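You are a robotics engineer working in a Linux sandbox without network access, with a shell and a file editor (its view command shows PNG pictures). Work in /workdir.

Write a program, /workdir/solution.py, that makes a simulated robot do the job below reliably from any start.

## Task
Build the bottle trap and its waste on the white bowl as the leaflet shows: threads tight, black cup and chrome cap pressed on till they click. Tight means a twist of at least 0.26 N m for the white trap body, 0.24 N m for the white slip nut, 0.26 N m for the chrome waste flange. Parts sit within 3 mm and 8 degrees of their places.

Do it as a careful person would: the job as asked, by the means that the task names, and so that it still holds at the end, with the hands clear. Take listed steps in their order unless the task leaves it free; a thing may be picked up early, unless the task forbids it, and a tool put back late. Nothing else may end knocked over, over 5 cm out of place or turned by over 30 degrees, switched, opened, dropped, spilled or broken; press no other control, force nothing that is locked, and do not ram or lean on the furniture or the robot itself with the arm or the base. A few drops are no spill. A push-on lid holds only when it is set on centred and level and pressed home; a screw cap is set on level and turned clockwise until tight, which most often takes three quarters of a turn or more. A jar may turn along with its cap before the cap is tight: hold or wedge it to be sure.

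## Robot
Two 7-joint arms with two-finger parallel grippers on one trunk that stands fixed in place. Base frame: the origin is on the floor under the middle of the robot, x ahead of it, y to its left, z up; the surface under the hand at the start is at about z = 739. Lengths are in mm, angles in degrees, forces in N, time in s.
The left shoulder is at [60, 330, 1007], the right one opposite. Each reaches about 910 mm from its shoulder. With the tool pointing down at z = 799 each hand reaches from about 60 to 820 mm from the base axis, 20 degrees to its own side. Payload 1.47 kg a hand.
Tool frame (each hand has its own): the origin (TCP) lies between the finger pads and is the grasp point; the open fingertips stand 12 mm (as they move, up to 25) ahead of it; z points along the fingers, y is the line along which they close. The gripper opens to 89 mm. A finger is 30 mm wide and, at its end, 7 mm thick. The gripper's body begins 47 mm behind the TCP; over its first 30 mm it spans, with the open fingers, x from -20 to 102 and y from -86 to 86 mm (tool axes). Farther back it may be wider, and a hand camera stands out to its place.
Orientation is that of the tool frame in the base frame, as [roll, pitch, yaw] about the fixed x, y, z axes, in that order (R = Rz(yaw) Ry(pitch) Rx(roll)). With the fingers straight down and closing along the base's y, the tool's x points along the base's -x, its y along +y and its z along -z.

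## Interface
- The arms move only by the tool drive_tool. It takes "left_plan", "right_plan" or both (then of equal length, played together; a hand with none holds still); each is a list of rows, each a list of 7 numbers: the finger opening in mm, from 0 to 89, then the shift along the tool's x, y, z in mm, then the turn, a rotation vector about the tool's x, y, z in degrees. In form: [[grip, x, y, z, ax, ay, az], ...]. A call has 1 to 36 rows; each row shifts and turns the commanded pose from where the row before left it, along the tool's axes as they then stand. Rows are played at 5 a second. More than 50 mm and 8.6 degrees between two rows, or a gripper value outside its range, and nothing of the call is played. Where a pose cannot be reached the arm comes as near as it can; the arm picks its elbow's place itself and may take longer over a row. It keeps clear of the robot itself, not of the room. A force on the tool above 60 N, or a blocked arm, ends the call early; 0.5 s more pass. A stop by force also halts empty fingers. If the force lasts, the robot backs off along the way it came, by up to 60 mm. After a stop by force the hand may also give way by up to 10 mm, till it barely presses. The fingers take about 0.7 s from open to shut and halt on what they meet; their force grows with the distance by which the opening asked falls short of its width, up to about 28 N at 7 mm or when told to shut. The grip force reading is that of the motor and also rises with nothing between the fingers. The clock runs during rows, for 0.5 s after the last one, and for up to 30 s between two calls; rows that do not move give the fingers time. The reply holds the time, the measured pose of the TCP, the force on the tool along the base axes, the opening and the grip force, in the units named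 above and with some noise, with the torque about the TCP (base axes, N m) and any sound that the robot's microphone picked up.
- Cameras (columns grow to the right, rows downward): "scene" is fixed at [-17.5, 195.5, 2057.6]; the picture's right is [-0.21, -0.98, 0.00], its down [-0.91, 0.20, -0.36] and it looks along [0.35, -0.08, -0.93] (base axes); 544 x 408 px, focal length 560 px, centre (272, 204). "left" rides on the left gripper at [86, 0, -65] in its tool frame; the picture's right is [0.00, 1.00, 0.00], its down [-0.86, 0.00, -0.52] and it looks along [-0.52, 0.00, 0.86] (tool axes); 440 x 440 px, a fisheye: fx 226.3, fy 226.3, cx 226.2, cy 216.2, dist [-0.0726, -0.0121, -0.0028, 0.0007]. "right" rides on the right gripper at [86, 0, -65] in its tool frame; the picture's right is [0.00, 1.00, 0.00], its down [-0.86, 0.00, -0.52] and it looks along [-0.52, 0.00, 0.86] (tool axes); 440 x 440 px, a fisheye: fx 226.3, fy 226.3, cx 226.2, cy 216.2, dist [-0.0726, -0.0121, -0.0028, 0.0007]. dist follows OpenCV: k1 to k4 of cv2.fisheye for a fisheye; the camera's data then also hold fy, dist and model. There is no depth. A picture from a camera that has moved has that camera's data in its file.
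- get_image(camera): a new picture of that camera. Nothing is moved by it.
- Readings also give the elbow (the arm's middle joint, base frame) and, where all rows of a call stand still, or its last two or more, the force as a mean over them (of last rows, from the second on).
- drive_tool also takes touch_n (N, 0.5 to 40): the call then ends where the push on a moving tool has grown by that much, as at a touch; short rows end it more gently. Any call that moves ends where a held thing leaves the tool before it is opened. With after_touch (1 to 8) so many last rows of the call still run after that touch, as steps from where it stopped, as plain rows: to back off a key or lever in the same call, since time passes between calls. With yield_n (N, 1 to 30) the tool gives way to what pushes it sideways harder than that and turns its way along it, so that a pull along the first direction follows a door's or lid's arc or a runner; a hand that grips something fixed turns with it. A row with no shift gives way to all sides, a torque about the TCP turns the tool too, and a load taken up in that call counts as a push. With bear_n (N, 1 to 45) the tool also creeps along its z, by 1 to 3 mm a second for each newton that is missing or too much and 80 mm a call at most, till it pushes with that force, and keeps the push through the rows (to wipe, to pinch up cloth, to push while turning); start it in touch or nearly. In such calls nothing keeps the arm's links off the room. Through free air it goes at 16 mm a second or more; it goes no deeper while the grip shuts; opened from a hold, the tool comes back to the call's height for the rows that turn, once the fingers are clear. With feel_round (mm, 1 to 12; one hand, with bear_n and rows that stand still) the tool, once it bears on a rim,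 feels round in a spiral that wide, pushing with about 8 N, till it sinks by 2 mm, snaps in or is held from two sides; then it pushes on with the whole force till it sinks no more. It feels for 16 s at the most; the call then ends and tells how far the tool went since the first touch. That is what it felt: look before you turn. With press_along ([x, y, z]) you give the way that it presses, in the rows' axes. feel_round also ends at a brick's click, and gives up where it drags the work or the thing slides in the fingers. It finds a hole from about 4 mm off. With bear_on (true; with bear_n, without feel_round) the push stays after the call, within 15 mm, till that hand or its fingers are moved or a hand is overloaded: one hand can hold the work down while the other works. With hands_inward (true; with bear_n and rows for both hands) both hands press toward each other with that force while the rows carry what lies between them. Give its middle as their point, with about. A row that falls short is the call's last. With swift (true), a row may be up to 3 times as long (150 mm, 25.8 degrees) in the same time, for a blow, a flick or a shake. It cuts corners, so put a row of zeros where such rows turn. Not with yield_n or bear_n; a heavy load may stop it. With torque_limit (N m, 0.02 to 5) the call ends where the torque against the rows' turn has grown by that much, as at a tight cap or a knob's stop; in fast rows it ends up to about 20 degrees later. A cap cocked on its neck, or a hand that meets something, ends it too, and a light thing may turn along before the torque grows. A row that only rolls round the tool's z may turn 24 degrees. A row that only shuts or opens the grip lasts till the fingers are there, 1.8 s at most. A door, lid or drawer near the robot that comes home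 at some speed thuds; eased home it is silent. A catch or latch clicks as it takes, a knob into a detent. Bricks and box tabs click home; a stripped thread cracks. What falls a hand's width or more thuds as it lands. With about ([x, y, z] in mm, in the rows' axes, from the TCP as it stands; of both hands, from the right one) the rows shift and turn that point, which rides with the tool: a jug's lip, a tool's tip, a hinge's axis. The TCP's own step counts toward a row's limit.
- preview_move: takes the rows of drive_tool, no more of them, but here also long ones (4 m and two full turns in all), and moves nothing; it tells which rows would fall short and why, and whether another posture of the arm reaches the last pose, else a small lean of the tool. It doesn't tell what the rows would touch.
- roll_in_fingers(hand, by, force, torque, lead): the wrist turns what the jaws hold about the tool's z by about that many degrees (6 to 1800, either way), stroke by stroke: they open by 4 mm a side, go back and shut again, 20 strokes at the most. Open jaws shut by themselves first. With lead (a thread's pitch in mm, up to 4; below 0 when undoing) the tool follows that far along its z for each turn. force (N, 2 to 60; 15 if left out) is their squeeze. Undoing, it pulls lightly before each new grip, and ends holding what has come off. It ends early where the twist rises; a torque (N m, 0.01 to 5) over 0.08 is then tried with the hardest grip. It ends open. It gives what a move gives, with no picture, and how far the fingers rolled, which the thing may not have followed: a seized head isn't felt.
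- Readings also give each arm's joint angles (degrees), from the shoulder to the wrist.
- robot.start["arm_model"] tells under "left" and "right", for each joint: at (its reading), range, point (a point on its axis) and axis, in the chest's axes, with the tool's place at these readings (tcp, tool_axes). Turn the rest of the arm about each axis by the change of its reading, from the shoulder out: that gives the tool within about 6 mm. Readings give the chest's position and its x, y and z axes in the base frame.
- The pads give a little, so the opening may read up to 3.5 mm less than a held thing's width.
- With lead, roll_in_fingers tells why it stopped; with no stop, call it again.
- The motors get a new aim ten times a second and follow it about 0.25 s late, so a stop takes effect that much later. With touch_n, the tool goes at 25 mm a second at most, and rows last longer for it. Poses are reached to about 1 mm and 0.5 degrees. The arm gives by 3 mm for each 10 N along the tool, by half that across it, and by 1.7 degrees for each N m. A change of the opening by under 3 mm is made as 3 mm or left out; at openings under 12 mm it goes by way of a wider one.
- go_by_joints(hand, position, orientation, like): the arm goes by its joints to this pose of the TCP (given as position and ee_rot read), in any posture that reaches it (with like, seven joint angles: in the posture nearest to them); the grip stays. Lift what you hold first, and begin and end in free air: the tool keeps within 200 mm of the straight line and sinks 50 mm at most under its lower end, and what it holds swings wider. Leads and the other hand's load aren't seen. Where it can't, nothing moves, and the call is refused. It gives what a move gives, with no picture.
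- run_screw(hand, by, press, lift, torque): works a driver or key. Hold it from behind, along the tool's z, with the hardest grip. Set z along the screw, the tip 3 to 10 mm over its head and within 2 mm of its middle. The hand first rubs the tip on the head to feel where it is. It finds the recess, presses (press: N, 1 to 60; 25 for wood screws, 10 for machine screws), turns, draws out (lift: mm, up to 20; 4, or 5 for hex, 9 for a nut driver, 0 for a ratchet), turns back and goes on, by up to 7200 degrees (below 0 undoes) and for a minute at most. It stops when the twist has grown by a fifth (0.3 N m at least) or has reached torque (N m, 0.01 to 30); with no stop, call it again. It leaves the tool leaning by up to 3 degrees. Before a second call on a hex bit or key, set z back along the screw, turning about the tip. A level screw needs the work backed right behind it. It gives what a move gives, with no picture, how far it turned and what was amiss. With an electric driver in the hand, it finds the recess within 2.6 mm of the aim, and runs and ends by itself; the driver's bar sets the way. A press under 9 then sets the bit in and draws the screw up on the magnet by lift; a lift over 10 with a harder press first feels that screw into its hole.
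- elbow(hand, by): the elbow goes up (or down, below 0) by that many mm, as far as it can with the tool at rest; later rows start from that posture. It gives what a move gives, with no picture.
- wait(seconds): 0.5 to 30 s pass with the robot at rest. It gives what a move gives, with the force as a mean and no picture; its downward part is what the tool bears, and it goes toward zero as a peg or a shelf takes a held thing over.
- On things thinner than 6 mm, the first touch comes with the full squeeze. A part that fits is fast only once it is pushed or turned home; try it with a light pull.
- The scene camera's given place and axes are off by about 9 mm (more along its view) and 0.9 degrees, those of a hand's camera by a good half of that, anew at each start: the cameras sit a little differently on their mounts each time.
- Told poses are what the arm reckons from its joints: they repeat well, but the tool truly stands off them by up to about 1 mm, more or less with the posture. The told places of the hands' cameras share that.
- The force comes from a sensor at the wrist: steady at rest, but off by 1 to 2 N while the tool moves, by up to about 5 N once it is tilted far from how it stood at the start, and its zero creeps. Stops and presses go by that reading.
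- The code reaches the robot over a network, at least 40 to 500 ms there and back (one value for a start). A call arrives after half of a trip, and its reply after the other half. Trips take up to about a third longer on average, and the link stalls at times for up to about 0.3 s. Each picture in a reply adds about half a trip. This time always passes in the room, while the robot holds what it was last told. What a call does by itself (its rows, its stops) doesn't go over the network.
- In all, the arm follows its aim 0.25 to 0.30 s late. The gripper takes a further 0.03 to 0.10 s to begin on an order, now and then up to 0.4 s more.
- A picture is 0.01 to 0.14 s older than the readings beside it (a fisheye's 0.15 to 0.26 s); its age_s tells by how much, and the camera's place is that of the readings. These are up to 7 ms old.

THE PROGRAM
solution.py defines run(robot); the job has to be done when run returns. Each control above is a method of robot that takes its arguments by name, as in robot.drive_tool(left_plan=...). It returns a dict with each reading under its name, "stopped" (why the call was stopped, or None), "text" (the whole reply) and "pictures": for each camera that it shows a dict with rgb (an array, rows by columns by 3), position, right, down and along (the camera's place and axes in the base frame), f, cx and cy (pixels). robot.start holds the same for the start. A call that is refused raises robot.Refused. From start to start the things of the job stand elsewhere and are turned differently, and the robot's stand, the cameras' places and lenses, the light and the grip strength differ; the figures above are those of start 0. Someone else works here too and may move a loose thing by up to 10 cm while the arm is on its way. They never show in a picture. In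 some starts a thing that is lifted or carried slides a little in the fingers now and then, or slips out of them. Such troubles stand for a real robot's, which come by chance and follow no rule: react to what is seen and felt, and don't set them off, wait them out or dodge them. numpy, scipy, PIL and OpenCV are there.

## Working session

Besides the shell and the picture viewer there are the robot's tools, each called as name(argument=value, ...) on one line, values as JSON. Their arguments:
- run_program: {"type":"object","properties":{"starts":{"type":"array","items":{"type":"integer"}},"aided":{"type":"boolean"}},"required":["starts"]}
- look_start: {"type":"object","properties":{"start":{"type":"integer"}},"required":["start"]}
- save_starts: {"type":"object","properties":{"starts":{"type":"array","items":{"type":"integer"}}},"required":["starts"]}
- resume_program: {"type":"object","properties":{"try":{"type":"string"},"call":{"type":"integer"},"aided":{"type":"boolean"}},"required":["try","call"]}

Start 0 reads:
time_s: 0.0
left_position: [400.0, 233.0, 1069.0]
left_ee_rot: [-180.0, 0.0, -179.9]
left_contact_force: [0.1, 0.1, 0.0]
left_wrist_torque: [-0.02, 0.01, 0.0]
left_finger_gap: 88.8
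left_finger_force: 0.0
left_joint angles: [69.5, -34.4, -39.6, 122.8, -21.2, 85.3, -142.9]
left_elbow: [44.8, 465.0, 1272.1]
right_position: [437.5, -151.3, 1032.8]
right_ee_rot: [-180.0, 0.0, 180.0]
right_contact_force: [0.0, -0.1, 0.0]
right_wrist_torque: [0.01, 0.01, 0.0]
right_finger_gap: 88.8
right_finger_force: 0.1
right_joint angles: [66.0, -15.1, -36.3, 118.5, -9.2, 73.9, -146.8]
right_elbow: [73.9, -375.0, 1301.1]
chest position: [-0.3, 0.0, 1007.1]
chest axes: [[1.0, 0.0003, 0.0], [-0.0003, 1.0, 0.0], [0.0, 0.0, 1.0]]
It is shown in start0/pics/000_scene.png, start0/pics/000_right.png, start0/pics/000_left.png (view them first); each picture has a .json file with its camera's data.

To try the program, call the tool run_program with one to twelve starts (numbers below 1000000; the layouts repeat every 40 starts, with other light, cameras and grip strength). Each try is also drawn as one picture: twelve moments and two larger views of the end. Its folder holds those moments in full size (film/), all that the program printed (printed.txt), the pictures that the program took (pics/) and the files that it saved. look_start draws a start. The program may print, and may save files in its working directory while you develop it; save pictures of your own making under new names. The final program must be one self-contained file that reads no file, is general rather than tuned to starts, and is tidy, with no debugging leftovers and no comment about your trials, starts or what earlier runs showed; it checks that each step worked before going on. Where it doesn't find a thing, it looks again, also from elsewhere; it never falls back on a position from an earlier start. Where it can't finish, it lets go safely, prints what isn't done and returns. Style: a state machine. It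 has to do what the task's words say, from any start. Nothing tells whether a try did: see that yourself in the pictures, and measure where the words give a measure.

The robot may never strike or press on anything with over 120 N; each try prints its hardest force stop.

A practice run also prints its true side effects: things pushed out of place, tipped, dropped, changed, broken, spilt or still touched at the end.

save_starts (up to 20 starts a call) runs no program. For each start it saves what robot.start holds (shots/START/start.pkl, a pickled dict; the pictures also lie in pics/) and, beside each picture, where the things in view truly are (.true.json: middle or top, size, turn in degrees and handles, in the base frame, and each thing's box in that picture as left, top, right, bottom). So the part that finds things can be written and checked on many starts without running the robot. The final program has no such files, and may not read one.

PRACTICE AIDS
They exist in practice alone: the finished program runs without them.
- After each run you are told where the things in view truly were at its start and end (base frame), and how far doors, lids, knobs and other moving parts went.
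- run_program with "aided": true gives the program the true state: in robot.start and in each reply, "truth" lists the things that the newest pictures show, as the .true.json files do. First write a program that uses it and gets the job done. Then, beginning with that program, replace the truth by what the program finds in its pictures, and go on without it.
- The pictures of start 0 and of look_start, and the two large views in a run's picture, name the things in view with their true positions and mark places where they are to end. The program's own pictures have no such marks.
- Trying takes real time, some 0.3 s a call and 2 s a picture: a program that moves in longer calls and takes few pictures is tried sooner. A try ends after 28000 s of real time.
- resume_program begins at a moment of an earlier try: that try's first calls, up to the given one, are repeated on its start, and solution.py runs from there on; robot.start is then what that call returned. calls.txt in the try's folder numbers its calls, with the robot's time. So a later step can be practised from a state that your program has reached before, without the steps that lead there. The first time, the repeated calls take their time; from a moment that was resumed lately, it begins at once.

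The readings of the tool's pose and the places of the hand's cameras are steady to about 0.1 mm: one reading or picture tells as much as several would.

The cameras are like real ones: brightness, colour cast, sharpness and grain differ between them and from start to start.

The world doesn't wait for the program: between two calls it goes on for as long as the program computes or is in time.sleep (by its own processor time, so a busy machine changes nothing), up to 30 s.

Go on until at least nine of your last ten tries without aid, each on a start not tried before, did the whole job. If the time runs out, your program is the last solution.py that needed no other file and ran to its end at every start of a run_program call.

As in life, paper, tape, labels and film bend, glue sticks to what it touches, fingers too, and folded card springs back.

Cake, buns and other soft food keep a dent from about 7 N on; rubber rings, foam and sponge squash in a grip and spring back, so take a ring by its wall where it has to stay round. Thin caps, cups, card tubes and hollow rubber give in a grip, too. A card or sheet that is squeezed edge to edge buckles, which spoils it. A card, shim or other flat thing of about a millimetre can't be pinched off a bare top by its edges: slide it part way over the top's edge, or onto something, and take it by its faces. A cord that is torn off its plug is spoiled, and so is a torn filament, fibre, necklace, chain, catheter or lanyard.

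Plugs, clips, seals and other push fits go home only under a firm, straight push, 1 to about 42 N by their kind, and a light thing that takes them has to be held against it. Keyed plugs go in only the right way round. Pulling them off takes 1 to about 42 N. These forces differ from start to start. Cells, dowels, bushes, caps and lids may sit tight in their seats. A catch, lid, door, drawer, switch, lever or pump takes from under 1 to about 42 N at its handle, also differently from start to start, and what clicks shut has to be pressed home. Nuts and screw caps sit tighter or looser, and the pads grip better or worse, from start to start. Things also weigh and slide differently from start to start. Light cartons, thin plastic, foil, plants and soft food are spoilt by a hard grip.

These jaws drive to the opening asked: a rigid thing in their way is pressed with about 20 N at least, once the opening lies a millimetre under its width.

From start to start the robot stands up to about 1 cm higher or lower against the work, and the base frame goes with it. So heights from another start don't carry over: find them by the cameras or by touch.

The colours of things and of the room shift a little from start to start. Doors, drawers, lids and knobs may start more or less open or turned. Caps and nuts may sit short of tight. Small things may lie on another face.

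```bash
cd /workdir; ls -laR . | head -50; cat start0/pics/*.json; nproc; free -g; python3 -c "import cv2, scipy, numpy; print(cv2.__version__, scipy.__version__, numpy.__version__)"
```

```text
.:
total 16
drwxr-xr-x  4 agent agent 4096 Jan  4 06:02 .
drwxr-xr-x 22 root  root  4096 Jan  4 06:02 ..
drwxr-xr-x  2 agent agent 4096 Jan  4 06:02 pics
drwxr-xr-x  3 agent agent 4096 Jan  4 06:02 start0

./pics:
total 8
drwxr-xr-x 2 agent agent 4096 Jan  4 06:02 .
drwxr-xr-x 4 agent agent 4096 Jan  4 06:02 ..

./start0:
total 12
drwxr-xr-x 3 agent agent 4096 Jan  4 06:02 .
drwxr-xr-x 4 agent agent 4096 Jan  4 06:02 ..
drwxr-xr-x 2 agent agent 4096 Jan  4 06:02 pics

./start0/pics:
total 860
drwxr-xr-x 2 agent agent   4096 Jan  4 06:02 .
drwxr-xr-x 3 agent agent   4096 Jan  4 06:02 ..
-rw-r--r-- 1 agent agent    268 Jan  1  1970 000_left.json
-rw-r--r-- 1 agent agent 268821 Jan  1  1970 000_left.png
-rw-r--r-- 1 agent agent    272 Jan  1  1970 000_right.json
-rw-r--r-- 1 agent agent 257537 Jan  1  1970 000_right.png
-rw-r--r-- 1 agent agent    197 Jan  1  1970 000_scene.json
-rw-r--r-- 1 agent agent 327891 Jan  1  1970 000_scene.png
{"position": [313.4, 231.9, 1132.9], "right": [-0.0015, 1.0, -0.0003], "down": [0.856, 0.0015, 0.517], "along": [0.517, 0.0006, -0.856], "f": 226.3, "cx": 226.2, "cy": 216.2, "fy": 226.3, "dist": [-0.0726, -0.0121, -0.0028, 0.0007], "model": "fisheye", "age_s": 0.186}{"position": [351.6, -150.8, 1096.8], "right": [0.0001, 1.0, 0.0004], "down": [0.8555, -0.0003, 0.5177], "along": [0.5177, 0.0003, -0.8555], "f": 226.3, "cx": 226.2, "cy": 216.2, "fy": 226.3, "dist": [-0.0726, -0.0121, -0.0028, 0.0007], "model": "fisheye", "age_s": 0.244}{"position": [-17.5, 195.5, 2057.6], "right": [-0.2124, -0.9772, 0.0], "down": [-0.9124, 0.1983, -0.3581], "along": [0.3499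, -0.0761, -0.9337], "f": 560.5, "cx": 272.0, "cy": 204.0, "age_s": 0.038}2
               total        used        free      shared  buff/cache   available
Mem:               3           0           3           0           0           3
Swap:              0           0           0
4.12.0 1.16.1 2.3.5
```

View /workdir/start0/pics/000_scene.png

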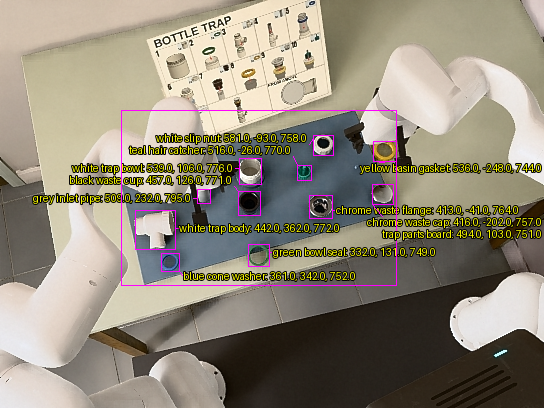

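View /workdir/start0/pics/000_right.png

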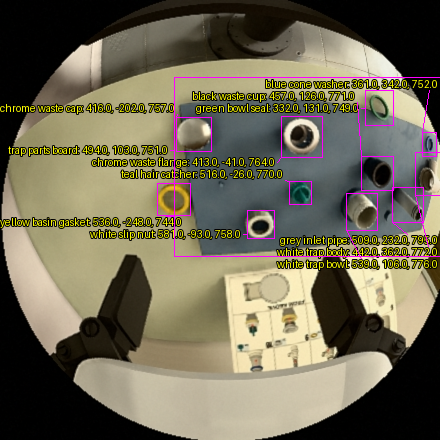

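View /workdir/start0/pics/000_left.png

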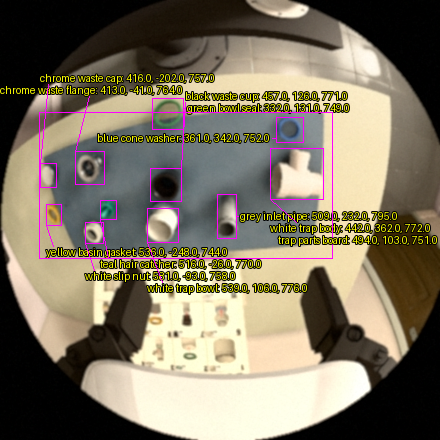

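save_starts(starts=[0,1,2,3,4,5,6,7,8,9,10,11,12,13,14,15,16,17,18,19])

```text
shots/0: start.pkl, pics/000_scene.true.json, pics/000_right.true.json, pics/000_left.true.json
shots/1: start.pkl, pics/000_scene.true.json, pics/000_right.true.json, pics/000_left.true.json
shots/2: start.pkl, pics/000_scene.true.json, pics/000_right.true.json, pics/000_left.true.json
shots/3: start.pkl, pics/000_scene.true.json, pics/000_right.true.json, pics/000_left.true.json
shots/4: start.pkl, pics/000_scene.true.json, pics/000_right.true.json, pics/000_left.true.json
shots/5: start.pkl, pics/000_scene.true.json, pics/000_right.true.json, pics/000_left.true.json
shots/6: start.pkl, pics/000_scene.true.json, pics/000_right.true.json, pics/000_left.true.json
shots/7: start.pkl, pics/000_scene.true.json, pics/000_right.true.json, pics/000_left.true.json
shots/8: start.pkl, pics/000_scene.true.json, pics/000_right.true.json, pics/000_left.true.json
shots/9: start.pkl, pics/000_scene.true.json, pics/000_right.true.json, pics/000_left.true.json
shots/10: start.pkl, pics/000_scene.true.json, pics/000_right.true.json, pics/000_left.true.json
shots/11: start.pkl, pics/000_scene.true.json, pics/000_right.true.json, pics/000_left.true.json
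shots/12: start.pkl, pics/000_scene.true.json, pics/000_right.true.json, pics/000_left.true.json
shots/13: start.pkl, pics/000_scene.true.json, pics/000_right.true.json, pics/000_left.true.json
shots/14: start.pkl, pics/000_scene.true.json, pics/000_right.true.json, pics/000_left.true.json
shots/15: start.pkl, pics/000_scene.true.json, pics/000_right.true.json, pics/000_left.true.json
shots/16: start.pkl, pics/000_scene.true.json, pics/000_right.true.json, pics/000_left.true.json
shots/17: start.pkl, pics/000_scene.true.json, pics/000_right.true.json, pics/000_left.true.json
shots/18: start.pkl, pics/000_scene.true.json, pics/000_right.true.json, pics/000_left.true.json
shots/19: start.pkl, pics/000_scene.true.json, pics/000_right.true.json, pics/000_left.true.json
```

look_start(start=1)

```text
time_s: 0.0
left_position: [372.4, 274.5, 1077.4]
left_ee_rot: [180.0, 0.0, -180.0]
left_contact_force: [0.0, 0.0, 0.0]
left_wrist_torque: [0.0, 0.0, 0.0]
left_finger_gap: 88.8
left_finger_force: 0.1
left_joint angles: [40.8, -34.6, -22.0, 127.2, -12.3, 85.5, -156.6]
left_elbow: [-23.0, 427.0, 1276.1]
right_position: [458.9, -60.5, 1042.7]
right_ee_rot: [-180.0, 0.0, 180.0]
right_contact_force: [0.0, 0.0, 0.1]
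right_wrist_torque: [-0.01, 0.0, 0.0]
right_finger_gap: 88.8
right_finger_force: 0.1
right_joint angles: [30.0, 0.4, 4.1, 104.1, 0.0, 75.5, -145.9]
right_elbow: [105.0, -299.9, 1300.0]
chest position: [-0.1, 0.1, 1006.9]
chest axes: [[1.0, 0.0, 0.0], [0.0, 1.0, 0.0], [0.0, 0.0, 1.0]]
pictures: runs/002_start1/pics/000_scene.png, runs/002_start1/pics/000_right.png, runs/002_start1/pics/000_left.png
```

save_starts(starts=[20,21,22,23,24,25,26,27,28,29,30,31,32,33,34,35,36,37,38,39])

```text
shots/20: start.pkl, pics/000_scene.true.json, pics/000_right.true.json, pics/000_left.true.json
shots/21: start.pkl, pics/000_scene.true.json, pics/000_right.true.json, pics/000_left.true.json
shots/22: start.pkl, pics/000_scene.true.json, pics/000_right.true.json, pics/000_left.true.json
shots/23: start.pkl, pics/000_scene.true.json, pics/000_right.true.json, pics/000_left.true.json
shots/24: start.pkl, pics/000_scene.true.json, pics/000_right.true.json, pics/000_left.true.json
shots/25: start.pkl, pics/000_scene.true.json, pics/000_right.true.json, pics/000_left.true.json
shots/26: start.pkl, pics/000_scene.true.json, pics/000_right.true.json, pics/000_left.true.json
shots/27: start.pkl, pics/000_scene.true.json, pics/000_right.true.json, pics/000_left.true.json
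shots/28: start.pkl, pics/000_scene.true.json, pics/000_right.true.json, pics/000_left.true.json
shots/29: start.pkl, pics/000_scene.true.json, pics/000_right.true.json, pics/000_left.true.json
shots/30: start.pkl, pics/000_scene.true.json, pics/000_right.true.json, pics/000_left.true.json
shots/31: start.pkl, pics/000_scene.true.json, pics/000_right.true.json, pics/000_left.true.json
shots/32: start.pkl, pics/000_scene.true.json, pics/000_right.true.json, pics/000_left.true.json
shots/33: start.pkl, pics/000_scene.true.json, pics/000_right.true.json, pics/000_left.true.json
shots/34: start.pkl, pics/000_scene.true.json, pics/000_right.true.json, pics/000_left.true.json
shots/35: start.pkl, pics/000_scene.true.json, pics/000_right.true.json, pics/000_left.true.json
shots/36: start.pkl, pics/000_scene.true.json, pics/000_right.true.json, pics/000_left.true.json
shots/37: start.pkl, pics/000_scene.true.json, pics/000_right.true.json, pics/000_left.true.json
shots/38: start.pkl, pics/000_scene.true.json, pics/000_right.true.json, pics/000_left.true.json
shots/39: start.pkl, pics/000_scene.true.json, pics/000_right.true.json, pics/000_left.true.json
```

```bash
cd /workdir; ls shots/0 shots/0/pics; cat shots/0/pics/000_scene.true.json; echo; python3 -c "
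import pickle
d=pickle.load(open('shots/0/start.pkl','rb'))
for k,v in d.items():
    if k=='pictures':
        for c,p in v.items(): print(c,{a:(b.shape if hasattr(b,'shape') else b) for a,b in p.items()})
    else: print(k,repr(v))
"
```

```text
shots/0:
pics
start.pkl

shots/0/pics:
000_left.json
000_left.png
000_left.true.json
000_right.json
000_right.png
000_right.true.json
000_scene.json
000_scene.png
000_scene.true.json
{"time_s": 0.0, "things": [{"name": "green bowl seal", "centre": [332.0, 131.0, 749.0], "size": [52.0, 52.0, 9.0], "yaw": 86.0, "tilt": 16, "foot_top_z": [737.0, 762.0], "box": [248, 244, 269, 266]}, {"name": "grey inlet pipe", "centre": [509.0, 232.0, 795.0], "size": [32.0, 32.0, 95.0], "yaw": 62.0, "tilt": 0, "foot_top_z": [748.0, 843.0], "box": [197, 189, 210, 203]}, {"name": "blue cone washer", "centre": [361.0, 342.0, 752.0], "size": [42.0, 42.0, 9.0], "yaw": 65.0, "tilt": 0, "foot_top_z": [748.0, 757.0], "box": [161, 253, 179, 271]}, {"name": "yellow basin gasket", "centre": [536.0, -248.0, 744.0], "size": [58.0, 58.0, 11.0], "yaw": -176.0, "tilt": 0, "foot_top_z": [739.0, 750.0], "box": [373, 141, 396, 161]}, {"name": "teal hair catcher", "centre": [516.0, -26.0, 770.0], "size": [34.0, 34.0, 44.0], "yaw": 24.0, "tilt": 0, "foot_top_z": [748.0, 792.0], "box": [297, 165, 311, 180]}, {"name": "white trap body", "centre": [442.0, 362.0, 772.0], "size": [87.0, 59.0, 84.0], "yaw": 174.0, "tilt": 95, "foot_top_z": [732.0, 812.0], "box": [135, 210, 175, 249]}, {"name": "white slip nut", "centre": [581.0, -93.0, 758.0], "size": [50.0, 50.0, 20.0], "yaw": 29.0, "tilt": 0, "foot_top_z": [748.0, 768.0], "box": [313, 135, 333, 155]}, {"name": "black waste cup", "centre": [457.0, 126.0, 771.0], "size": [52.0, 52.0, 46.0], "yaw": -26.0, "tilt": 0, "foot_top_z":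 [748.0, 794.0], "box": [238, 191, 260, 215]}, {"name": "chrome waste flange", "centre": [413.0, -41.0, 764.0], "size": [58.0, 58.0, 32.0], "yaw": 24.0, "tilt": 0, "foot_top_z": [748.0, 780.0], "box": [309, 195, 332, 218]}, {"name": "chrome waste cap", "centre": [416.0, -202.0, 757.0], "size": [52.0, 52.0, 19.0], "yaw": 111.0, "tilt": 0, "foot_top_z": [748.0, 766.0], "box": [372, 184, 393, 204]}, {"name": "white trap bowl", "centre": [539.0, 106.0, 776.0], "size": [54.0, 54.0, 56.0], "yaw": -86.0, "tilt": 0, "foot_top_z": [748.0, 804.0], "box": [239, 158, 261, 184]}, {"name": "trap parts board", "centre": [494.0, 103.0, 751.0], "size": [640.0, 300.0, 25.0], "yaw": -86.0, "tilt": 0, "foot_top_z": [739.0, 764.0], "box": [121, 110, 396, 285]}]}
stopped None
text 'time_s: 0.0\nleft_position: [400.0, 233.0, 1069.0]\nleft_ee_rot: [-180.0, 0.0, -179.9]\nleft_contact_force: [0.1, 0.1, 0.0]\nleft_wrist_torque: [-0.02, 0.01, 0.0]\nleft_finger_gap: 88.8\nleft_finger_force: 0.0\nleft_joint angles: [69.5, -34.4, -39.6, 122.8, -21.2, 85.3, -142.9]\nleft_elbow: [44.8, 465.0, 1272.1]\nright_position: [437.5, -151.3, 1032.8]\nright_ee_rot: [-180.0, 0.0, 180.0]\nright_contact_force: [0.0, -0.1, 0.0]\nright_wrist_torque: [0.01, 0.01, 0.0]\nright_finger_gap: 88.8\nright_finger_force: 0.1\nright_joint angles: [66.0, -15.1, -36.3, 118.5, -9.2, 73.9, -146.8]\nright_elbow: [73.9, -375.0, 1301.1]\nchest position: [-0.3, 0.0, 1007.1]\nchest axes: [[1.0, 0.0003, 0.0], [-0.0003, 1.0, 0.0], [0.0, 0.0, 1.0]]'
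time_s 0.0
left_position [400.0, 233.0, 1069.0]
left_ee_rot [-180.0, 0.0, -179.9]
left_contact_force [0.1, 0.1, 0.0]
left_wrist_torque [-0.02, 0.01, 0.0]
left_finger_gap 88.8
left_finger_force 0.0
left_joint angles [69.5, -34.4, -39.6, 122.8, -21.2, 85.3, -142.9]
left_elbow [44.8, 465.0, 1272.1]
right_position [437.5, -151.3, 1032.8]
right_ee_rot [-180.0, 0.0, 180.0]
right_contact_force [0.0, -0.1, 0.0]
right_wrist_torque [0.01, 0.01, 0.0]
right_finger_gap 88.8
right_finger_force 0.1
right_joint angles [66.0, -15.1, -36.3, 118.5, -9.2, 73.9, -146.8]
right_elbow [73.9, -375.0, 1301.1]
chest position [-0.3, 0.0, 1007.1]
chest axes [[1.0, 0.0003, 0.0], [-0.0003, 1.0, 0.0], [0.0, 0.0, 1.0]]
scene {'position': (3,), 'right': (3,), 'down': (3,), 'along': (3,), 'f': 560.5, 'cx': 272.0, 'cy': 204.0, 'age_s': 0.038, 'rgb': (408, 544, 3)}
right {'position': (3,), 'right': (3,), 'down': (3,), 'along': (3,), 'f': 226.3, 'cx': 226.2, 'cy': 216.2, 'fy': 226.3, 'dist': (4,), 'model': 'fisheye', 'age_s': 0.244, 'rgb': (440, 440, 3)}
left {'position': (3,), 'right': (3,), 'down': (3,), 'along': (3,), 'f': 226.3, 'cx': 226.2, 'cy': 216.2, 'fy': 226.3, 'dist': (4,), 'model': 'fisheye', 'age_s': 0.186, 'rgb': (440, 440, 3)}
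arm_model {'left': {'at': [69.53, -34.36, -39.61, 122.8, -21.15, 85.3, -142.9], 'range': [[-175.0, 175.0], [-116.0, 118.0], [-175.0, 175.0], [-3.0, 181.0], [-175.0, 175.0], [-95.0, 178.0], [-175.0, 175.0]], 'point': [[60.0, 330.0, 0.0], [60.0, 330.0, 0.0], [2.2, 484.9, 241.9], [45.2, 465.4, 264.7], [339.4, 278.7, 308.8], [339.4, 278.7, 308.8], [400.1, 232.9, 211.8]], 'axis': [[0.0, 0.0, -1.0], [0.9369, 0.3497, 0.0], [0.1974, -0.5288, -0.8255], [0.5377, 0.7625, -0.3599], [-0.7959, 0.5999, 0.0817], [0.6019, 0.7986, -0.0002], [-0.0001, 0.0003, 1.0]], 'slides': [False, False, False, False, False, False, False], 'tcp': [400.1, 232.9, 62.0], 'tool_axes': [[-1.0, -0.0017, -0.0001], [-0.0017, 1.0, -0.0003], [0.0001, -0.0003, -1.0]]}, 'right': {'at': [66.03, -15.06, -36.31, 118.51, -9.21, 73.89, -146.77], 'range': [[-175.0, 175.0], [-116.0, 118.0], [-175.0, 175.0], [-3.0, 181.0], [-175.0, 175.0], [-95.0, 178.0], [-175.0, 175.0]], 'point': [[60.0, -330.0, 0.0], [60.0, -330.0, 0.0], [29.1, -399.6, 282.9], [74.1, -374.9, 293.9], [373.9, -193.3, 272.6], [373.9, -193.3, 272.6], [437.5, -151.6, 175.6]], 'axis': [[0.0, 0.0, 1.0], [-0.9137, 0.4063, 0.0], [-0.1056, -0.2375, 0.9656], [-0.5039, 0.8499, 0.1539], [0.8037, 0.5267, -0.2769], [-0.5481, 0.8364, 0.0002], [0.0004, 0.0004, -1.0]], 'slides': [False, False, False, False, False, False, False], 'tcp': [437.5, -151.5, 25.8], 'tool_axes': [[-1.0, -0.0002, -0.0004], [-0.0002, 1.0, 0.0004], [0.0004, 0.0004, -1.0]]}}
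```

View /workdir/runs/002_start1/pics/000_scene.png

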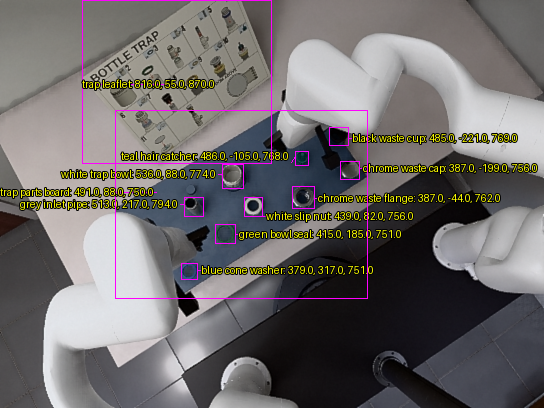

